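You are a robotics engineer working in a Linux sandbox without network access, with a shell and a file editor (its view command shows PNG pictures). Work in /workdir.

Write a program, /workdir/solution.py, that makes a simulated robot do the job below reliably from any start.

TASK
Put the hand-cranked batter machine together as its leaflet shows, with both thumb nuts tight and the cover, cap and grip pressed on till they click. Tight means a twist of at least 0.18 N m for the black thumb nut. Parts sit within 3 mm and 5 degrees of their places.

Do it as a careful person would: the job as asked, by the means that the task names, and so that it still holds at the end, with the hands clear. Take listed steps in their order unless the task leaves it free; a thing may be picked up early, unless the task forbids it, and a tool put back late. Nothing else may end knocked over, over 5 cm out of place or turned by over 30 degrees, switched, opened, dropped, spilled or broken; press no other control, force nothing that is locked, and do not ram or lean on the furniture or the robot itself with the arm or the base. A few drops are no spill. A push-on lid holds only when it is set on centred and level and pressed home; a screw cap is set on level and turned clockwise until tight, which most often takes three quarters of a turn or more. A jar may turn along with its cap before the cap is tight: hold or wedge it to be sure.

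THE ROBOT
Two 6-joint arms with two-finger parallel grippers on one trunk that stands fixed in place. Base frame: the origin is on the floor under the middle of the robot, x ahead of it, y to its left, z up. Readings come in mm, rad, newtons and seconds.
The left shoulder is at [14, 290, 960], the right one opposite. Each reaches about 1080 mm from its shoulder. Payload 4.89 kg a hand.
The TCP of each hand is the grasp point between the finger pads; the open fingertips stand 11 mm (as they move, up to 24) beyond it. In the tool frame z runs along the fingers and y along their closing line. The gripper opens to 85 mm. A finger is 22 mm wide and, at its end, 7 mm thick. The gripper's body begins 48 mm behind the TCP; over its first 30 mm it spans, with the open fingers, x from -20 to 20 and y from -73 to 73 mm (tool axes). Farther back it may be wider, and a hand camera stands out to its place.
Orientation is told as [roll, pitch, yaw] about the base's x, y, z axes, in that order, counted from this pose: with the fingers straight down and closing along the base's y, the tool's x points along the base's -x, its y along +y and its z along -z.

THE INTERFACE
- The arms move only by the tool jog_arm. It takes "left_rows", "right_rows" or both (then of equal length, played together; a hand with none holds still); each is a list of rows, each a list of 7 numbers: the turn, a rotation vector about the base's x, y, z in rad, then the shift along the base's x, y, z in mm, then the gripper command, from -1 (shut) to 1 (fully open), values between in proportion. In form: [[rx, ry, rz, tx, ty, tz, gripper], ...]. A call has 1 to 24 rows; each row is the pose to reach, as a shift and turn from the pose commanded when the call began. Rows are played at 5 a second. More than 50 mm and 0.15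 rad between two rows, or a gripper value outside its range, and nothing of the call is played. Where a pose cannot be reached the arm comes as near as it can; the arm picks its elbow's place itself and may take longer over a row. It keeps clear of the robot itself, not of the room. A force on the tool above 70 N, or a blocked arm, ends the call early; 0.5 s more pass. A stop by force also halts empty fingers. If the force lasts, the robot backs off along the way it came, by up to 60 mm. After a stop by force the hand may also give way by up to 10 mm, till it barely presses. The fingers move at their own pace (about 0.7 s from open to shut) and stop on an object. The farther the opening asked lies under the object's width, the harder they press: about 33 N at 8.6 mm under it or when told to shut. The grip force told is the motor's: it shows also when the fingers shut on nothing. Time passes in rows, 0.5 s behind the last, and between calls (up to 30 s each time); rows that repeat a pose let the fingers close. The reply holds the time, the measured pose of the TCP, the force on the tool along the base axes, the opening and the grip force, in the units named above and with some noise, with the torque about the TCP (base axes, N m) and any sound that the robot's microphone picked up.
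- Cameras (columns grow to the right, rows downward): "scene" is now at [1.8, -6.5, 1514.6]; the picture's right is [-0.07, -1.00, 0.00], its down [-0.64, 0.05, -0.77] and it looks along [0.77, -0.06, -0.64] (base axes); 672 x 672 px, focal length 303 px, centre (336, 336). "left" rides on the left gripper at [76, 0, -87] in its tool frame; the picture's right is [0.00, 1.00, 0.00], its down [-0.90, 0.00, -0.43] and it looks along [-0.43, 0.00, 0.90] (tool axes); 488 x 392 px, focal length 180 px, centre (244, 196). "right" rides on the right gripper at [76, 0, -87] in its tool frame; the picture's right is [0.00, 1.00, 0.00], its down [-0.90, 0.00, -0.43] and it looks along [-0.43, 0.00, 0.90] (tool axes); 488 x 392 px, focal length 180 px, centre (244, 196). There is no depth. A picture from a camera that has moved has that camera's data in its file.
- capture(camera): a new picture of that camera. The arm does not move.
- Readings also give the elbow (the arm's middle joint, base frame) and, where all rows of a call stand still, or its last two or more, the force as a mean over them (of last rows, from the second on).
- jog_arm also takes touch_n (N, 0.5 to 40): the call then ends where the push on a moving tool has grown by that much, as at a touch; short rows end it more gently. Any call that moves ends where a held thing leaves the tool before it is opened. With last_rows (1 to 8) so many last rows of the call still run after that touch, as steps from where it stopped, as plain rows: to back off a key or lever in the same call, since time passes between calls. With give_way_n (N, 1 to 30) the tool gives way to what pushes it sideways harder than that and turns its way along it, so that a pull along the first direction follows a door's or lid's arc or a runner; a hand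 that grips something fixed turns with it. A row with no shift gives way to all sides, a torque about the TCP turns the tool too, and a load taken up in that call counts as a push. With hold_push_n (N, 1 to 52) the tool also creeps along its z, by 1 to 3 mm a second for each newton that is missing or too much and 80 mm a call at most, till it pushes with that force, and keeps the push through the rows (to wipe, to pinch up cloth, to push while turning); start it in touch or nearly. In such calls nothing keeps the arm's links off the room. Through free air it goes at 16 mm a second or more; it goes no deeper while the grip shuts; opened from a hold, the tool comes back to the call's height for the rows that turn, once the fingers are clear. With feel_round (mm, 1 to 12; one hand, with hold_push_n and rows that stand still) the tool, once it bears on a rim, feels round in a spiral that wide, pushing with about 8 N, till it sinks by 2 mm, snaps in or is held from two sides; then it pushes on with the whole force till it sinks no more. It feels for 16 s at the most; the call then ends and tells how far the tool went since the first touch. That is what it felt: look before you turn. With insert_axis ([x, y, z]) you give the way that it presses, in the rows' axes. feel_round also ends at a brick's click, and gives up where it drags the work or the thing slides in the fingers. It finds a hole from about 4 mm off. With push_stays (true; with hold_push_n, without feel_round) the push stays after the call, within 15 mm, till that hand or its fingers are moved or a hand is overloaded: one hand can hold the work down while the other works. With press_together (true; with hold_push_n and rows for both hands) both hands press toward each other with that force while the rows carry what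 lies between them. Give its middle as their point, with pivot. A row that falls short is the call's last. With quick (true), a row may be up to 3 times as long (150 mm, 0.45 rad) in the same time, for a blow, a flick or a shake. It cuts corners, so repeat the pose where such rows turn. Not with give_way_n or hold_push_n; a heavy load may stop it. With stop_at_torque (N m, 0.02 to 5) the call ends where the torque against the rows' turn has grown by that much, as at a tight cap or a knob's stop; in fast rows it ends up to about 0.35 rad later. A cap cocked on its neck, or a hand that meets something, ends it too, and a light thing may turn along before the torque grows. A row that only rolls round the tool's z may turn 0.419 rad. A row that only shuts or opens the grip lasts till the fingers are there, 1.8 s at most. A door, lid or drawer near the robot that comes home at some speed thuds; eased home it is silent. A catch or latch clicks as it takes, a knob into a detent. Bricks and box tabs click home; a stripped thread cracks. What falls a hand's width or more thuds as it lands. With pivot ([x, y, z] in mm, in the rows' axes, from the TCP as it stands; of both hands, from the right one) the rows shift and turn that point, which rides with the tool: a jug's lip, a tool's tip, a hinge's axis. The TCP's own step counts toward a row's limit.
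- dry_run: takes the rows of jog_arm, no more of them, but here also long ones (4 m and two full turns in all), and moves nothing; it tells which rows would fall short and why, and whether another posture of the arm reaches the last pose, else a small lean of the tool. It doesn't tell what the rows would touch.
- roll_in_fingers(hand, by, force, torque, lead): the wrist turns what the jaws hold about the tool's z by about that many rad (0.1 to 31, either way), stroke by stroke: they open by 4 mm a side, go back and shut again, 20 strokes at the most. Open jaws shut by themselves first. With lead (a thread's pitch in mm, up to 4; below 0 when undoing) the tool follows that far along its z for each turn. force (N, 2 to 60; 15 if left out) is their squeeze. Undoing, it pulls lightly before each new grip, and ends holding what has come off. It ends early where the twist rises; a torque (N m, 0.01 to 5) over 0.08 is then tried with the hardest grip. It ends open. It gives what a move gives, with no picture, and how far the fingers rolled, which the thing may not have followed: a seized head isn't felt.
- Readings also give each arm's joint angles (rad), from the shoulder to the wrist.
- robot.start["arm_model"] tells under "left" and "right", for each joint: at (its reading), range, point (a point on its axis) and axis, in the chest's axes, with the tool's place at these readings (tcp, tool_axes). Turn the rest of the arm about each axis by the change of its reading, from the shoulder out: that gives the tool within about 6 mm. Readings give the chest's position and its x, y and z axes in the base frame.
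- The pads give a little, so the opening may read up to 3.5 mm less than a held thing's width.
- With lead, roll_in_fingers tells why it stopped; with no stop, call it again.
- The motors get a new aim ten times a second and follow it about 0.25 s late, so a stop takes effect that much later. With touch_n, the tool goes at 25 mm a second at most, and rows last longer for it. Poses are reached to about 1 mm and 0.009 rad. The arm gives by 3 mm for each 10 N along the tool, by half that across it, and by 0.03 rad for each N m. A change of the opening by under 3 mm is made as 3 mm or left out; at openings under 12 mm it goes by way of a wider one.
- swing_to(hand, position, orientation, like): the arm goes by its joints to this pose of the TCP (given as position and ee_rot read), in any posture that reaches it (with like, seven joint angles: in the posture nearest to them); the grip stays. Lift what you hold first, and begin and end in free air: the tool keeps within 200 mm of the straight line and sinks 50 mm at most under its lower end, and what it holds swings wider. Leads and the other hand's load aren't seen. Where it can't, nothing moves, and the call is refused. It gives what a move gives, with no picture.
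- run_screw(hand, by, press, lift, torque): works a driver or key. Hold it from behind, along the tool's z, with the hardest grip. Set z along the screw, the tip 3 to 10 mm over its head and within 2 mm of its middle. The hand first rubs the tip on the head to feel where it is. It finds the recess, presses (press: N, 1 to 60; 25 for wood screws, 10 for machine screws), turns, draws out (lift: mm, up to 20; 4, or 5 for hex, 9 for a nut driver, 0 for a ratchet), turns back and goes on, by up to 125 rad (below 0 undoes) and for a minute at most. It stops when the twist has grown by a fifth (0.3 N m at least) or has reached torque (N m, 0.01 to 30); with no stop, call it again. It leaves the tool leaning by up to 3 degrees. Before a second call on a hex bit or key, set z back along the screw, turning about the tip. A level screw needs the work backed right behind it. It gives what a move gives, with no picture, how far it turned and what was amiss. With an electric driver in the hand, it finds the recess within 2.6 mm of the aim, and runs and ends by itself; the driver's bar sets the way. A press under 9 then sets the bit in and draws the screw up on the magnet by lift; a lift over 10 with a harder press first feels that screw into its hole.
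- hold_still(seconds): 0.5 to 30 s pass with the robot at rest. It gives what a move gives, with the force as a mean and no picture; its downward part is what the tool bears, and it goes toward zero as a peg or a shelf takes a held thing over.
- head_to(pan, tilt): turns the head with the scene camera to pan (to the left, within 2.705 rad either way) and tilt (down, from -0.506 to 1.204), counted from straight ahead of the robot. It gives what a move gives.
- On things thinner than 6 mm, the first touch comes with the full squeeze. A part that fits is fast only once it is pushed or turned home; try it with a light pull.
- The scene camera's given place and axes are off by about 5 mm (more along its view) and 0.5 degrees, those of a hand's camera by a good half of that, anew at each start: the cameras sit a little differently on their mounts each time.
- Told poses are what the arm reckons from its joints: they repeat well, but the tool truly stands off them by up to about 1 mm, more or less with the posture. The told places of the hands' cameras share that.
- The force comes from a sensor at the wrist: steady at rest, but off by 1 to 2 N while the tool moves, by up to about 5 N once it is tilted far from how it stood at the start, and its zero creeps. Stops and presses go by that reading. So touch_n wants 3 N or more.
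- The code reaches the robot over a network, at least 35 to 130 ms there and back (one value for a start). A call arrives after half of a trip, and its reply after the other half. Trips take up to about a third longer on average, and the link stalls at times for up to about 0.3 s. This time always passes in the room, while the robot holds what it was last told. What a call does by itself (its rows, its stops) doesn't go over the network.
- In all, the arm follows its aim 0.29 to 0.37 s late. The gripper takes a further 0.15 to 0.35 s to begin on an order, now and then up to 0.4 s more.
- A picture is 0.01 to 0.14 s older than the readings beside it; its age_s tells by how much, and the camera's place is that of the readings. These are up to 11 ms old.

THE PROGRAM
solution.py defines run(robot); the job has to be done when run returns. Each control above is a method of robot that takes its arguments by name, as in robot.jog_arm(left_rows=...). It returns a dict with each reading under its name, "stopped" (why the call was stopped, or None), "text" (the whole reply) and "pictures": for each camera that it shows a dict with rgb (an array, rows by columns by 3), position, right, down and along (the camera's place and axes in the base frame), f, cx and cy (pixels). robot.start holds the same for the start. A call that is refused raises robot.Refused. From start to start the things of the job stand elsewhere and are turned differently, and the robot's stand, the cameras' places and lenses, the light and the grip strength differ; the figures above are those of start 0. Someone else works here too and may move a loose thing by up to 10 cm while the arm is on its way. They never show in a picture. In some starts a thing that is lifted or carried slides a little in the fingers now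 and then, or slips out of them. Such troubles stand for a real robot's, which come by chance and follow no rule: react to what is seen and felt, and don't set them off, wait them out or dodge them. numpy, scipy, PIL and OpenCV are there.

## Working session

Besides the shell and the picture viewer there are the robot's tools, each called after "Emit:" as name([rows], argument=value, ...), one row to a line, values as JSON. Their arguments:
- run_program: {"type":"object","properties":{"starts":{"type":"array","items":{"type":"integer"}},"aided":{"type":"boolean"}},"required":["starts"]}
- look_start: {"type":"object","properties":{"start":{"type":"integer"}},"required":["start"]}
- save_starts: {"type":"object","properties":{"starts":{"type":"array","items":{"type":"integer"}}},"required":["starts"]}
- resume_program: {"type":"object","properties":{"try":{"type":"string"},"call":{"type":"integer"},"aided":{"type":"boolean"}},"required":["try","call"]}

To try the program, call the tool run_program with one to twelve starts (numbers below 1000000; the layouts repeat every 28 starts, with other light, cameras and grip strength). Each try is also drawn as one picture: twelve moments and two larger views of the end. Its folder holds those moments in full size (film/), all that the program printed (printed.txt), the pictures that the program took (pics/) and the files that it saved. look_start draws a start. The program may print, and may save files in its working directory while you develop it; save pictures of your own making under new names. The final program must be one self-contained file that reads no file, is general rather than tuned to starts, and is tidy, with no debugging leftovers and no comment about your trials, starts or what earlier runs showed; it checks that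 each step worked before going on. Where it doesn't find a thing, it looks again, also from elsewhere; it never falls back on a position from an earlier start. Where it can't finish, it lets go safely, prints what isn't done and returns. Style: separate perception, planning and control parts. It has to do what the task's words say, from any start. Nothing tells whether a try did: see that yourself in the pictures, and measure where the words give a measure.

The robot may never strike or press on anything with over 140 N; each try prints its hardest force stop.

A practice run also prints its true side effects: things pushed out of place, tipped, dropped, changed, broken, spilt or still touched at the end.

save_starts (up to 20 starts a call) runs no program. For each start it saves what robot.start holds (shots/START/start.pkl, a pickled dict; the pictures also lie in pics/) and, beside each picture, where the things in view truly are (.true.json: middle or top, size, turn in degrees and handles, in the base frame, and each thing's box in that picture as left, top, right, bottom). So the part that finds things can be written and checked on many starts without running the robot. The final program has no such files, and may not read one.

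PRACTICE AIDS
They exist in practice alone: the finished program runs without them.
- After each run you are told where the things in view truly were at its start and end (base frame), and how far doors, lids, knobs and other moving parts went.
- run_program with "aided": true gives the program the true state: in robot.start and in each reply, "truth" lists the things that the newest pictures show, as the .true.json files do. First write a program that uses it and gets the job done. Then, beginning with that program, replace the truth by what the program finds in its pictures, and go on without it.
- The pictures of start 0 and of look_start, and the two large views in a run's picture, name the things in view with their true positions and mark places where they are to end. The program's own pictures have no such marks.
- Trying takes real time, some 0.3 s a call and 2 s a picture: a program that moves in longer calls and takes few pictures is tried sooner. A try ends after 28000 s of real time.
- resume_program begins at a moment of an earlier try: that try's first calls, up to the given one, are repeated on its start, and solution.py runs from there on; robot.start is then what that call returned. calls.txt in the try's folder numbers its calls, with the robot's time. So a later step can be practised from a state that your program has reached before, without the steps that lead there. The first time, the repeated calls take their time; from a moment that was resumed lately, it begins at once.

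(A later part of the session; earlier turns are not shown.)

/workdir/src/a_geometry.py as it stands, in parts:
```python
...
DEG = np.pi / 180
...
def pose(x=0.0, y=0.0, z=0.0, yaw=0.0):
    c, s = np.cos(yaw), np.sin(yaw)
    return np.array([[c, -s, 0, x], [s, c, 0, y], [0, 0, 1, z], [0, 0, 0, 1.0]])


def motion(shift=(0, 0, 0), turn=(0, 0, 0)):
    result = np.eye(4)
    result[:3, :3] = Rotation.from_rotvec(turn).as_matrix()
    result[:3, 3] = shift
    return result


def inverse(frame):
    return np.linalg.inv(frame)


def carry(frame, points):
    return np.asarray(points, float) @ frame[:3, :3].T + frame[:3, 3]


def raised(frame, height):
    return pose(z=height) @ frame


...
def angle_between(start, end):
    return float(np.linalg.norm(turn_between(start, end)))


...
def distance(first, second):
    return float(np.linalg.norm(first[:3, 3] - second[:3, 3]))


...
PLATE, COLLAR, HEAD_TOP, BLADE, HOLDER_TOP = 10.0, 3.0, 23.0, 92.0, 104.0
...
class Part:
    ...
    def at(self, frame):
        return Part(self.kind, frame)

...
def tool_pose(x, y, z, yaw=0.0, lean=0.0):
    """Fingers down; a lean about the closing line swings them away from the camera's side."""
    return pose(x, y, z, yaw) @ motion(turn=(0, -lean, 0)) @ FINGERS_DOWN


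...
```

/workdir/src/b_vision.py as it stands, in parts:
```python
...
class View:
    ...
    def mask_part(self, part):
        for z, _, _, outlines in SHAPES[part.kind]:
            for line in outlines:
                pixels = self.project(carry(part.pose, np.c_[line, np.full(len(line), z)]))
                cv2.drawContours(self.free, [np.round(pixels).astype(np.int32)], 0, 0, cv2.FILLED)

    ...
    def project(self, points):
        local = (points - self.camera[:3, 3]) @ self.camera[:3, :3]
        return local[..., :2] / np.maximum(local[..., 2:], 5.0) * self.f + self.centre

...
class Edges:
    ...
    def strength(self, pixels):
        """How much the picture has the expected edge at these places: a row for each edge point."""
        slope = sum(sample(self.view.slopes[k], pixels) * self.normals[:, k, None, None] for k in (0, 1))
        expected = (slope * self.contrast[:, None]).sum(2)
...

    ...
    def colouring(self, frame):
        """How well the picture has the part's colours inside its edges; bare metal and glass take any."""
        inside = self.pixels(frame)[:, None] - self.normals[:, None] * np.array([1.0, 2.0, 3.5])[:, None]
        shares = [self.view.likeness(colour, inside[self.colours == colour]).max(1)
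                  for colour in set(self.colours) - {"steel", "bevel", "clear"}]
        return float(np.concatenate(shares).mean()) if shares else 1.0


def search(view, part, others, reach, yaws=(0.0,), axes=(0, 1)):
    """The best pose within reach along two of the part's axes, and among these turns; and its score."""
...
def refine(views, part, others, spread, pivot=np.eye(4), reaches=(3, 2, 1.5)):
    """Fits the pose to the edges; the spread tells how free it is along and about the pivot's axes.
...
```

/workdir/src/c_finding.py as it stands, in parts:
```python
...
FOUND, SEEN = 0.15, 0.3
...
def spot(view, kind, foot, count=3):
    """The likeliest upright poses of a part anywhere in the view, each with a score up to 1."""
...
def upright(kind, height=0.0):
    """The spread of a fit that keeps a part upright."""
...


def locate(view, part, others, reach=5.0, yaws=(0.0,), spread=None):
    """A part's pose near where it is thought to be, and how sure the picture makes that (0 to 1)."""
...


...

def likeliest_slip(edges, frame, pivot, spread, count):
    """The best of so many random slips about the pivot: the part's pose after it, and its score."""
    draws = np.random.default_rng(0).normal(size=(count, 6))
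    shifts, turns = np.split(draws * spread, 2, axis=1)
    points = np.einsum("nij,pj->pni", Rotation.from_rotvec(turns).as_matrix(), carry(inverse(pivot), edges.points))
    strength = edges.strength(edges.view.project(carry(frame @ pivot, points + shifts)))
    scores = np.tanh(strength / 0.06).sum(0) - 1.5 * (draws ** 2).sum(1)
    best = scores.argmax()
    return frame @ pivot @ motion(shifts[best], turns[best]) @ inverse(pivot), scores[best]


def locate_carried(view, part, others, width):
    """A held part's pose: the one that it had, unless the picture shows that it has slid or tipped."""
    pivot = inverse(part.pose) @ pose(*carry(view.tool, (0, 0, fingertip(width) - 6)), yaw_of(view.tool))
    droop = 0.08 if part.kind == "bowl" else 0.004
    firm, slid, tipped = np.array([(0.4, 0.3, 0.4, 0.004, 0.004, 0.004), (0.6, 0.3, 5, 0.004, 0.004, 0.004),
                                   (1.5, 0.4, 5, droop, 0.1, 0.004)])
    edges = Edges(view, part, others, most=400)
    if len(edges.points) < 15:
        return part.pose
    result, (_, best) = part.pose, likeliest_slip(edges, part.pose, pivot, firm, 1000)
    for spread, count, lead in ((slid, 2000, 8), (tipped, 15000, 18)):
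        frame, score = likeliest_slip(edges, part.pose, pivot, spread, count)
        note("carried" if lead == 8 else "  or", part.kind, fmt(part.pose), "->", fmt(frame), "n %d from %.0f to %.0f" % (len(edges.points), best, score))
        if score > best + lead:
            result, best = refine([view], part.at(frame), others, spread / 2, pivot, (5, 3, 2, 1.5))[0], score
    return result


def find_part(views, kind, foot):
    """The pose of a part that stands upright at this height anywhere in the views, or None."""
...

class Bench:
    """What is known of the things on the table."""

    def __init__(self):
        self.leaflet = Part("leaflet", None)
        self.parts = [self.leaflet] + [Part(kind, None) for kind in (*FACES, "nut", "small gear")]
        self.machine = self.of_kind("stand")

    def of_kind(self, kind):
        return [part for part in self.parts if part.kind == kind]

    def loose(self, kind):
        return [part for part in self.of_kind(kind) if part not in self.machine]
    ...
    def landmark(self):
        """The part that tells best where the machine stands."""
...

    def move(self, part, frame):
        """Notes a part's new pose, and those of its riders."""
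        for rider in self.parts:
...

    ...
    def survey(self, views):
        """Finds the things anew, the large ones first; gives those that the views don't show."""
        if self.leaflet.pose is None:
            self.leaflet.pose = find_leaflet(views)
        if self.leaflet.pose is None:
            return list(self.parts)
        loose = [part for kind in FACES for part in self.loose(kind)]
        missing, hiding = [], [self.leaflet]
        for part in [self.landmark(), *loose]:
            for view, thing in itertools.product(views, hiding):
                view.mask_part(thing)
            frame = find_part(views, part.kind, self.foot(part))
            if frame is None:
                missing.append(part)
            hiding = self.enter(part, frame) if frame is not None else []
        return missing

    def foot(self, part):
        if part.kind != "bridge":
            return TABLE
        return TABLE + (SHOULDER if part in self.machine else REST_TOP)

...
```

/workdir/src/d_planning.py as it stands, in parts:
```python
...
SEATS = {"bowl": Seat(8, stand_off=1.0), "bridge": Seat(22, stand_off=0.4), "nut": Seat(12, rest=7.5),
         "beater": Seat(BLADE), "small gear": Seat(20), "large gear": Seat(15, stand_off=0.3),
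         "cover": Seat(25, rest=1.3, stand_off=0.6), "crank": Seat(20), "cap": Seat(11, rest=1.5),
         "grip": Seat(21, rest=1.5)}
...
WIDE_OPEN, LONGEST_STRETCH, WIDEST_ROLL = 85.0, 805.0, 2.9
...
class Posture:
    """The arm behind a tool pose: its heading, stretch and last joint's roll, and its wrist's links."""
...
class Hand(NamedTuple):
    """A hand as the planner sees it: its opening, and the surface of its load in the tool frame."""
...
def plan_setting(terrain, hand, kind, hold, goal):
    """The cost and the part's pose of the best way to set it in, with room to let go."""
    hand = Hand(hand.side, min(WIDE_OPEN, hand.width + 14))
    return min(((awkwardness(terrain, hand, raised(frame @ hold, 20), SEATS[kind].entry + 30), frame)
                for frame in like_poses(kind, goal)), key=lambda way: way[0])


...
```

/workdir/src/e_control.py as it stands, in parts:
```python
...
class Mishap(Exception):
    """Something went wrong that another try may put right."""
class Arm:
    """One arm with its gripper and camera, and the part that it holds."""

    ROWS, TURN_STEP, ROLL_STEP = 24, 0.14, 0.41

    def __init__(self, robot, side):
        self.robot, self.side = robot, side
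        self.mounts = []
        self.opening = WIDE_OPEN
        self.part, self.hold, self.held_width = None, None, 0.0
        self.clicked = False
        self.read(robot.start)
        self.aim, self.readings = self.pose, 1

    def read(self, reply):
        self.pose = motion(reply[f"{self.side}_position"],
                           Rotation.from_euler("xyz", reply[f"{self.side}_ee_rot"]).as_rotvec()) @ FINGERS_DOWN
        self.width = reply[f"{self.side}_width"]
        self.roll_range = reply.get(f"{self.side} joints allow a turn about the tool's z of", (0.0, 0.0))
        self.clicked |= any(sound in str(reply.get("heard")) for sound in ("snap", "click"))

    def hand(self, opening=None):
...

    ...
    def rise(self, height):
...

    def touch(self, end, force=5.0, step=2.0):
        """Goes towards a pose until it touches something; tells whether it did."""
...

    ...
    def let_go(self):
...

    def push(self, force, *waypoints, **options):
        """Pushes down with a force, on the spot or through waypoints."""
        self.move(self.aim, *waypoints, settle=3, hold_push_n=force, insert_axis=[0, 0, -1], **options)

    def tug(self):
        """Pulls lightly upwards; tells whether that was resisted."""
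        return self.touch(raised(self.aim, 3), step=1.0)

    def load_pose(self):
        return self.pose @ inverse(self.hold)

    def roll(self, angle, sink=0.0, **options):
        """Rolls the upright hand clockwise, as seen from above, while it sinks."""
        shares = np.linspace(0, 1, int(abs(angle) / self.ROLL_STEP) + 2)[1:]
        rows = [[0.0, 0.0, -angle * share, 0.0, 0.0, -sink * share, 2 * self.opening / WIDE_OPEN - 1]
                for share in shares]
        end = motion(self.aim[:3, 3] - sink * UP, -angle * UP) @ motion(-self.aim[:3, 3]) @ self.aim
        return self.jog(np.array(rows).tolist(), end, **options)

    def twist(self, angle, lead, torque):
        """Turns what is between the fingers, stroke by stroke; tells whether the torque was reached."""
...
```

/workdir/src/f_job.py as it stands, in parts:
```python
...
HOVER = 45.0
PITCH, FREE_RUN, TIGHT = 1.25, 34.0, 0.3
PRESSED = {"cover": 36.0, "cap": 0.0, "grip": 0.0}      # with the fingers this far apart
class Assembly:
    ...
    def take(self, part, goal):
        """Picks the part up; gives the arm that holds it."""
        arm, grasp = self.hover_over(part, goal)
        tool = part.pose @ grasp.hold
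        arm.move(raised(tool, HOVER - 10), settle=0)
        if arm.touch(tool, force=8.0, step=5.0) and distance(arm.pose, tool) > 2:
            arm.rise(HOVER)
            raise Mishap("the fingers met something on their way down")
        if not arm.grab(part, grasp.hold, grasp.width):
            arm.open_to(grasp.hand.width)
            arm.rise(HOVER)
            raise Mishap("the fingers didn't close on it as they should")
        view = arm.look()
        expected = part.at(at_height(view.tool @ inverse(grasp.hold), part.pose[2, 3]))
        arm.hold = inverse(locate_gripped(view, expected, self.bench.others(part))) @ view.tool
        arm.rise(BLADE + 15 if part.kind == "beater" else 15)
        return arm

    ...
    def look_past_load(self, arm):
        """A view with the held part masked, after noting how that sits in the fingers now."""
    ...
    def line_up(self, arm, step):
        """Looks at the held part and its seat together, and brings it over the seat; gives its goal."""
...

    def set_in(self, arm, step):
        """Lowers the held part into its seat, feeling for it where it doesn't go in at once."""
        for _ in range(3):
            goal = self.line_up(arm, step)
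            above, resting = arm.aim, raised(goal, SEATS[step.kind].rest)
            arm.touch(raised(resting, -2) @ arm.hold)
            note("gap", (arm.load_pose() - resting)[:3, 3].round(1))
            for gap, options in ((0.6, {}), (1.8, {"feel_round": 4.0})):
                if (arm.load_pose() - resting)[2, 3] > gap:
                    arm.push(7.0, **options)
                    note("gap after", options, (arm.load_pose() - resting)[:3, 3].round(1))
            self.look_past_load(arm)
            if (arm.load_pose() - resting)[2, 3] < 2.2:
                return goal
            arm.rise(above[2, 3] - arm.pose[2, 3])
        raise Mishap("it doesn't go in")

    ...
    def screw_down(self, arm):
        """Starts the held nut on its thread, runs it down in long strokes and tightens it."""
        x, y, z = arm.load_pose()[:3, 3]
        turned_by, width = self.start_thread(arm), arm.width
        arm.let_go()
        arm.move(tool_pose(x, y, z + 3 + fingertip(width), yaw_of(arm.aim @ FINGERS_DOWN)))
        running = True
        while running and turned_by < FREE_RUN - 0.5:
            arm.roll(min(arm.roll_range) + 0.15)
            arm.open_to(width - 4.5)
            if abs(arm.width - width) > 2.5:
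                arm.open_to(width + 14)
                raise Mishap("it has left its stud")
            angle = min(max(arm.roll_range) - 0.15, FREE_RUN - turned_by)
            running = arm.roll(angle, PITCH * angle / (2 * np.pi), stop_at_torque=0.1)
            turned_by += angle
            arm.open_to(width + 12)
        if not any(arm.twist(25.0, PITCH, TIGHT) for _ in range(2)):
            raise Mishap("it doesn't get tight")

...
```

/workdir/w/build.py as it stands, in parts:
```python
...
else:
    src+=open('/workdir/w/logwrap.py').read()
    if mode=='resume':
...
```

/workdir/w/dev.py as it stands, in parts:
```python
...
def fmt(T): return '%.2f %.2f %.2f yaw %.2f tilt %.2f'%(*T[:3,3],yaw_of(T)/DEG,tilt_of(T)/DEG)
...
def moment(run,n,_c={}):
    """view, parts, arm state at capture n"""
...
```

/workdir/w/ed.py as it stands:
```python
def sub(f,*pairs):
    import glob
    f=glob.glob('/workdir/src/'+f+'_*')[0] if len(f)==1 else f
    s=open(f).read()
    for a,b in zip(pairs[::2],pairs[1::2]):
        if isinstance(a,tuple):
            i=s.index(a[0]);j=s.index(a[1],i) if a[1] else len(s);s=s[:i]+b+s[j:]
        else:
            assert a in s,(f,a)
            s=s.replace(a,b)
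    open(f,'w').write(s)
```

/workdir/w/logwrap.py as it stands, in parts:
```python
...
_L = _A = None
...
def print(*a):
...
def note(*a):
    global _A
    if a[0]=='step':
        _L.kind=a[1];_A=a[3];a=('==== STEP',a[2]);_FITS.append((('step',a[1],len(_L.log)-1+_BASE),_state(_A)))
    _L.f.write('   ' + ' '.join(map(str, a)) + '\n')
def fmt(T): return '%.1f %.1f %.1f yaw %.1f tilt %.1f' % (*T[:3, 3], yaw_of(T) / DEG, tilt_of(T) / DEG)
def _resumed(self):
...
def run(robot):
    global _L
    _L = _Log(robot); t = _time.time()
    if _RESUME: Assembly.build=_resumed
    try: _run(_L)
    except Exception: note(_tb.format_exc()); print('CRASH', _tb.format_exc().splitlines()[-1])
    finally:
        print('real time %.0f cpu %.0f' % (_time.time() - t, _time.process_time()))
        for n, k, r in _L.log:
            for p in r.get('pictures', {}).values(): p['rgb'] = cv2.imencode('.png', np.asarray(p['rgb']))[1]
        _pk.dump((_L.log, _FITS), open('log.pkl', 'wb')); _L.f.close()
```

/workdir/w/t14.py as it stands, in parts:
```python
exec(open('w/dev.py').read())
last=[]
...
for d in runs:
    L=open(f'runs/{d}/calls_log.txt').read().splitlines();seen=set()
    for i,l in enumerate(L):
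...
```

```bash
cd /workdir && grep "capture" runs/018_start11/calls_log.txt | cut -d' ' -f1 | tr '\n' ' '; grep -o "left hand out of reach.*" runs/018_start8/calls_log.txt | head -2; python - <<'E'
exec(open('w/ed.py').read())
sub('b','{"steel", "bevel", "clear"}]','{"steel", "bevel", "white", "clear"}]')
exec(open('w/dev.py').read())
import re
note=lambda *a:0
def caps(d,pat):
    L=open(f'runs/{d}/calls_log.txt').read().splitlines();out=[]
    for l in L:
        if 'capture' in l:n=int(l[1:].split()[0])
        if pat in l:out.append(n)
    return out
for d in ('018_start0','018_start6','017_start1'):
    for n in caps(d,'sight beater'):
        v,P,a=moment(d,n);p=min([p for p in P if p.kind=='beater'],key=lambda p:distance(p.pose,v.tool));P.remove(p)
        F,q=locate(v,p,P,8);print(d,n,fmt(F),'%.2f'%q)
for n in caps('018_start11','capture')[10:14]:
    v,P,a=moment('018_start11',n);st=[p for p in P if p.kind=='stand'][0];b=[p for p in P if p.kind=='bowl'][0]
    for F,s in spot(v,'stand',740):
        if distance(F,st.pose)<40:
            G,q=locate(v,st.at(F),[b.at(F@inverse(st.pose)@b.pose)]);print(n,'%.2f'%s,fmt(F),fmt(G),'%.2f'%q)
for n in caps('016_start17','sight bridge')[-5:]+caps('016_start17','seated')[-4:]:
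    v,P,a=moment('016_start17',n);st=[p for p in P if p.kind=='bridge'][0]
    print(n,[(round(s,2),round(distance(F,st.pose))) for F,s in spot(v,'bridge',864)])
E
```

```text
#3 #5 #8 #10 #14 #18 #21 #25 #28 #32 #36 #41 #43 #48 #50 #53 #55 #58 #60 #63 #65 #68 #70 left hand out of reach, approached as fa': 'row 12 (row 12: joint 3 at its end (1 is at the shoulder); short by 1.0 mm and 0.105 rad)'}
left hand out of reach, approached as fa': 'row 1 (row 1: joint 3 at its end (1 is at the shoulder); short by 3.0 mm and 0.14 rad)'}
018_start0 188 916.70 -322.25 844.00 yaw -111.83 tilt 0.00 0.85
018_start0 206 916.79 -322.09 844.00 yaw -111.81 tilt 0.00 0.83
018_start0 226 886.75 -397.21 844.00 yaw -111.90 tilt 0.00 0.76
018_start0 242 886.84 -397.41 844.00 yaw -111.93 tilt 0.00 0.81
018_start0 258 886.87 -397.54 844.00 yaw -112.11 tilt 0.00 0.77
018_start6 284 882.02 -335.68 844.00 yaw -94.68 tilt 0.00 0.68
018_start6 300 882.13 -336.20 844.00 yaw -94.57 tilt 0.00 0.73
018_start6 316 882.07 -335.86 844.00 yaw -94.55 tilt 0.00 0.72
017_start1 137 935.39 -300.34 844.00 yaw -111.44 tilt 0.00 0.82
017_start1 156 905.46 -375.47 844.00 yaw -111.57 tilt 0.00 0.76
017_start1 184 803.21 4.55 874.00 yaw -109.51 tilt 0.00 0.77
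017_start1 203 775.83 -71.82 874.00 yaw -109.49 tilt 0.00 0.85
41 0.36 774.00 -34.00 740.00 yaw -84.25 tilt 0.00 777.46 -22.58 740.00 yaw -86.87 tilt 0.00 0.62
43 0.38 771.00 -34.00 740.00 yaw -80.24 tilt 0.00 781.68 -28.54 740.00 yaw -89.50 tilt 0.00 0.57
334 [(0.38, 3)]
352 [(0.41, 1)]
377 [(0.28, 0)]
394 [(0.34, 0)]
419 [(0.38, 0)]
366 [(0.36, 3)]
383 [(0.31, 0)]
408 [(0.35, 3)]
433 [(0.33, 2)]
```

```bash
cd /workdir && python - <<'E'
exec(open('w/ed.py').read())
sub('c',('def likeliest_slip','def locate_carried'),
'''def likeliest_slip(edges, frame, pivot, spread, count):
    """The best of so many random slips about the pivot: the part's pose after it, and its score."""
    draws = np.random.default_rng(0).normal(size=(count, 6))
    points, scores = carry(inverse(pivot), edges.points), []
    for slips in np.split(draws * spread, count // 500):
        moved = np.einsum("nij,pj->pni", Rotation.from_rotvec(slips[:, 3:]).as_matrix(), points) + slips[:, :3]
        scores.append(np.tanh(edges.strength(edges.view.project(carry(frame @ pivot, moved))) / 0.06).sum(0))
    scores = np.concatenate(scores) - 1.5 * (draws ** 2).sum(1)
    slip = draws[scores.argmax()] * spread
    return frame @ pivot @ motion(slip[:3], slip[3:]) @ inverse(pivot), scores.max()


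''',
'(tipped, 15000, 18)','(tipped, 15000, 10 if part.kind == "beater" else 22)',
'''        for part in [self.landmark(), *loose]:
            for view, thing in itertools.product(views, hiding):
                view.mask_part(thing)
            frame = find_part(views, part.kind, self.foot(part))
''','''        for part in [self.landmark(), *loose]:
            for view, thing in itertools.product(views, hiding):
                view.mask_part(thing)
            laden = part in self.machine and len(self.machine) > 1
            frame = self.find_machine(views) if laden else find_part(views, part.kind, self.foot(part))
''',
'''    def foot(self, part):''','''    def find_machine(self, views):
        """The pose of the landmark, which the parts on it partly hide; or None."""
        mark, best = self.landmark(), (SEEN, None)
        views = sorted(views, key=lambda view: distance(view.camera, mark.pose))[:2]
        spots = [frame for view in views for frame, _ in spot(view, mark.kind, self.foot(mark))]
        for start in [mark.pose] + [frame for frame in spots if distance(frame, mark.pose) < 150]:
            start = min((start, start @ pose(yaw=np.pi)), key=lambda frame: angle_between(frame, mark.pose))
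            rest = [part.at(start @ inverse(mark.pose) @ part.pose) for part in self.machine if part is not mark]
            frame, _ = search(views[0], mark.at(start), rest, 20.0, np.arange(-10, 11, 2) * DEG)
            frame, support = refine(views, mark.at(frame), rest, upright(mark.kind))
            best = max(best, (support, frame), key=lambda find: find[0])
        note("machine", round(best[0], 2), best[1] is not None and fmt(best[1]))
        return best[1]

    def foot(self, part):''','\n\n\n\nclass Bench','\n\n\nclass Bench')
sub('d','''    hand = Hand(hand.side, min(WIDE_OPEN, hand.width + 14))
''','''    hand = Hand(hand.side, min(WIDE_OPEN, hand.width + 14))
    if SEATS[kind].rest and not Posture(hand.side, tool_pose(*raised(goal, 90)[:3, 3])).reachable:
        return np.inf, goal
''')
sub('e','''    ROWS, TURN_STEP, ROLL_STEP = 24, 0.14, 0.41
''','''    ROWS, TURN_STEP, ROLL_STEP = 24, 0.14, 0.41
    GIVE = np.array([0.15, 0.15, 0.3])      # mm for each newton
''',
'''        self.width = reply[f"{self.side}_width"]
''','''        self.width, self.force = reply[f"{self.side}_width"], np.array(reply[f"{self.side}_force"])
''',
('''        self.move(self.aim, *waypoints, settle=3''','''    def load_pose'''),
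'''        self.move(self.aim, *waypoints, settle=3, hold_push_n=force, insert_axis=[0, 0, -1], **options)
        if np.linalg.norm(self.force) > 2.5:
            self.aim = motion(-self.GIVE * self.force) @ self.pose
            self.move(self.pose)

    def tug(self):
        """Pulls lightly upwards; tells whether that was resisted."""
        start = self.pose
        return self.touch(raised(start, 6), step=1.5) and distance(start, self.pose) < 2.5

    def draw_up(self, height):
        """Lifts the held part, or lets go of it if it is stuck."""
        if self.touch(raised(self.aim, height), force=12.0, step=5.0):
            self.let_go()
            self.rise(35)
            raise Mishap("it is stuck")

''','''"""Pushes down with a force, on the spot or through waypoints."""''','''"""Pushes down with a force, on the spot or through waypoints, and eases off."""''')
sub('f',('''    def set_in(''','''        arm.let_go()
        arm.move(tool_pose(x, y, z + 3'''),
'''    def lower(self, arm, resting):
        """Lowers the held part, feeling for its seat if it doesn't go in at once; tells whether it is in."""
        def gap():
            note("gap", (arm.load_pose() - resting)[:3, 3].round(1))
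            return (arm.load_pose() - resting)[2, 3]

        arm.touch(raised(resting, -2) @ arm.hold)
        if 0.6 < gap() < 2.5:
            arm.push(7.0)
        if gap() > 1.8:
            arm.push(8.0, feel_round=4.0)
        if not SEATS[arm.part.kind].rest:
            self.look_past_load(arm)
        return gap() < 2.5

    def set_in(self, arm, step):
        """Brings the held part into its seat; gives the pose in which it is to end."""
        for _ in range(3):
            goal = self.line_up(arm, step)
            above = arm.aim
            if self.lower(arm, raised(goal, SEATS[step.kind].rest)) and (step.kind != "nut" or self.start_thread(arm)):
                return goal
            arm.draw_up(above[2, 3] - arm.pose[2, 3])
        raise Mishap("it doesn't go in")

    def start_thread(self, arm):
        """Turns the held nut under a light push; tells whether its thread has taken."""
        axis = motion(arm.load_pose()[:3, 3])
        turn = [axis @ pose(yaw=-angle) @ inverse(axis) @ arm.aim for angle in np.linspace(0, FIRST_TURN, 10)]
        arm.push(5.0, *itertools.takewhile(lambda tool: Posture(arm.side, tool).reachable, turn))
        return arm.tug()

    def screw_down(self, arm):
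        """Runs the held nut down its stud in long strokes and tightens it."""
        x, y, z = arm.load_pose()[:3, 3]
        turned_by, width = FIRST_TURN, arm.width
''',
'PITCH, FREE_RUN, TIGHT = 1.25, 34.0, 0.3','PITCH, FIRST_TURN, FREE_RUN, TIGHT = 1.25, 1.1, 34.0, 0.3',
'arm.rise(BLADE + 15 if part.kind == "beater" else 15)','arm.draw_up(BLADE + 15 if part.kind == "beater" else 15)')
sub('w/logwrap.py',"print('real time %.0f cpu %.0f' % (_time.time() - t, _time.process_time()))","import resource; note('real time %.0f cpu %.0f rss %d' % (_time.time() - t, _time.process_time(), resource.getrusage(0).ru_maxrss//1024))",
"    _L.f.write('   ' + ' '.join(map(str, a)) + '\\n')","    line='   ' + ' '.join(map(str, a)) + '\\n'\n    if line!=_L.__dict__.get('line'): _L.f.write(line)\n    _L.line=line")
exec(open('w/dev.py').read())
V=[moment('018_start11',n)[0] for n in (41,43,48,50)];v,P,a=moment('018_start11',41)
B=Bench();B.parts=P;B.machine=[P[1],P[2]];t=time.time();B.find_machine(V);print(time.time()-t)
E
python w/build.py resume 018_start1 "left thumb nut"
```

```text
machine 0.76 781.03 -22.48 740.00 yaw -89.30 tilt 0.00
1.2924728393554688
resume runs/018_start1 call 45
```

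```bash
cd /workdir && echo "del STEPS[5:]" > /tmp/x.py && python w/build.py resume 018_start1 "left thumb nut" /tmp/x.py
```

```text
resume runs/018_start1 call 45
```

Emit:
resume_program(try="runs/018_start1", call=45, aided=true)

```text
start 1: the program ran to its end; ended at 404 s after 116 calls; force stops 0; side effects: none; picture: runs/019_start1/film.png
truly, at the start (base frame, mm): batter machine stand middle [790.0, -32.0, 813.0], turned -110.0 degrees; enamel batter bowl middle [738.0, 290.0, 786.0], turned -77.0 degrees; gear bridge middle [908.0, 252.0, 762.0], turned -88.0 degrees; paddle beater middle [936.0, -300.0, 809.0], turned -112.0 degrees; small gear middle [624.0, -194.0, 746.0], turned -70.0 degrees; paddle beater middle [906.0, -375.0, 809.0], turned -112.0 degrees; small gear middle [688.0, -209.0, 746.0], turned -89.0 degrees; large gear middle [667.0, -301.0, 764.0], turned -107.0 degrees; crank arm middle [639.0, 118.0, 755.0], turned -88.0 degrees; black thumb nut middle [649.0, 20.0, 748.0], turned -91.0 degrees; black thumb nut middle [650.0, -47.0, 748.0], turned -107.0 degrees; gear cover middle [798.0, -376.0, 754.0], turned -93.0 degrees; red hub cap middle [932.0, -149.0, 747.0], turned -86.0 degrees; wooden crank grip middle [646.0, -124.0, 758.0], turned -82.0 degrees
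truly, at the end (base frame, mm): batter machine stand middle [790.0, -32.0, 813.0], turned -110.0 degrees; enamel batter bowl middle [790.0, -34.0, 802.0], turned -129.0 degrees; gear bridge middle [790.0, -33.0, 874.0], turned -110.0 degrees; paddle beater middle [804.0, 6.0, 839.0], turned -110.0 degrees; small gear middle [624.0, -194.0, 746.0], turned -70.0 degrees; paddle beater middle [906.0, -375.0, 809.0], turned -112.0 degrees; small gear middle [688.0, -209.0, 746.0], turned -89.0 degrees; large gear middle [667.0, -301.0, 764.0], turned -107.0 degrees; crank arm middle [639.0, 118.0, 755.0], turned -88.0 degrees; black thumb nut middle [825.0, 66.0, 882.0], turned -65.0 degrees; black thumb nut middle [755.0, -130.0, 882.0], turned -170.0 degrees; gear cover middle [798.0, -376.0, 754.0], turned -93.0 degrees; red hub cap middle [932.0, -149.0, 747.0], turned -86.0 degrees; wooden crank grip middle [646.0, -124.0, 758.0], turned -82.0 degrees
The batter machine is together.
```

```bash
cd /workdir && grep -A4 -B2 "hold_p=5" runs/019_start1/calls_log.txt | sed 's/ insert=\[0, 0, -1\]//'| cut -c1-160; grep "by=25\|real time" runs/019_start1/calls_log.txt | sed -E "s/.*torque asked for//"; python w/build.py dev
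```

```text
#59 118s l n11 touch_=5.0 p 824.4,65,910.3 r -0.002,0,-0.346 F -0.8,0,0.8 T 0.01,-0.14,-0.01 w28.1 {'stopped': 'touch'}
   gap [-0.2  0.2  0. ]
#60 121s l n11 hold_p=5.0 p 824.6,65.2,910.1 r 0.002,0,-1.447 F -1,-0.5,6.2 T 0.11,-0.02,0.02 w28.1 
#61 122s l n2  p 824.6,65.2,910.1 r 0.002,0,-1.445 F -0.1,-0.8,3.2 T 0.11,-0.03,-0.01 w28.1 
#62 123s l n4 touch_=5.0 p 824.6,65.2,910.1 r 0,0,-1.445 F -0.7,-0.6,-1.3 T 0.1,-0.04,-0.03 w28.1 {'stopped': 'touch'}
#63 125s l n1  p 824.6,65.2,910.1 r 0,0,-1.445 F -0.4,-0.6,0.6 T 0.09,-0.07,0 w42.2 
#64 126s l n2  p 824.7,63.8,909.1 r 0.002,0,-1.445 F -0.5,0.1,0.5 T 0,-0.07,0 w42.2 
--
#108 254s r n2  p 754.3,-130.8,909.9 r 0.002,0.003,0.185 F -0.6,-0.1,2.6 T 0.12,-0.04,0.01 w28.1 
   gap [-0.2  0.8  0.5]
#109 257s r n11 hold_p=5.0 p 754.3,-129.5,909.8 r 0.005,0,-0.918 F 2,2.4,4 T 0.07,0.01,0.02 w28.1 
#110 258s r n2  p 754.4,-129.5,909.8 r 0.004,0.002,-0.918 F -0.6,2.2,2.3 T 0.09,-0.01,0.03 w28.1 
#111 260s r n5 touch_=5.0 p 754.4,-129.5,909.8 r 0.004,0.002,-0.918 F -0.3,0,-0.9 T 0.13,-0.07,0.02 w28.1 {'stopped': 'touch'}
#112 261s r n1  p 753.6,-130.5,909.7 r 0.004,0,-0.918 F -0.2,-0.4,0 T 0.08,-0.03,0.02 w42.2 
#113 262s r n2  p 754.8,-130.4,909.8 r -0.009,-0.002,-0.918 F -0.9,-0.3,0 T 0.05,-0.15,0.01 w42.2 
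', 'fingers rolled': 3.7, 'strokes': 4}
', 'fingers rolled': 3.7, 'strokes': 4}
   real time 337 cpu 13 rss 477
```

```bash
cd /workdir && sed -i 's/GIVE = np.array(\[0.15, 0.15, 0.3\])      #/GIVE = np.array([0.15, 0.15, 0.45])     #/' src/e_control.py && python w/build.py dev
```

```text
(no output)
```

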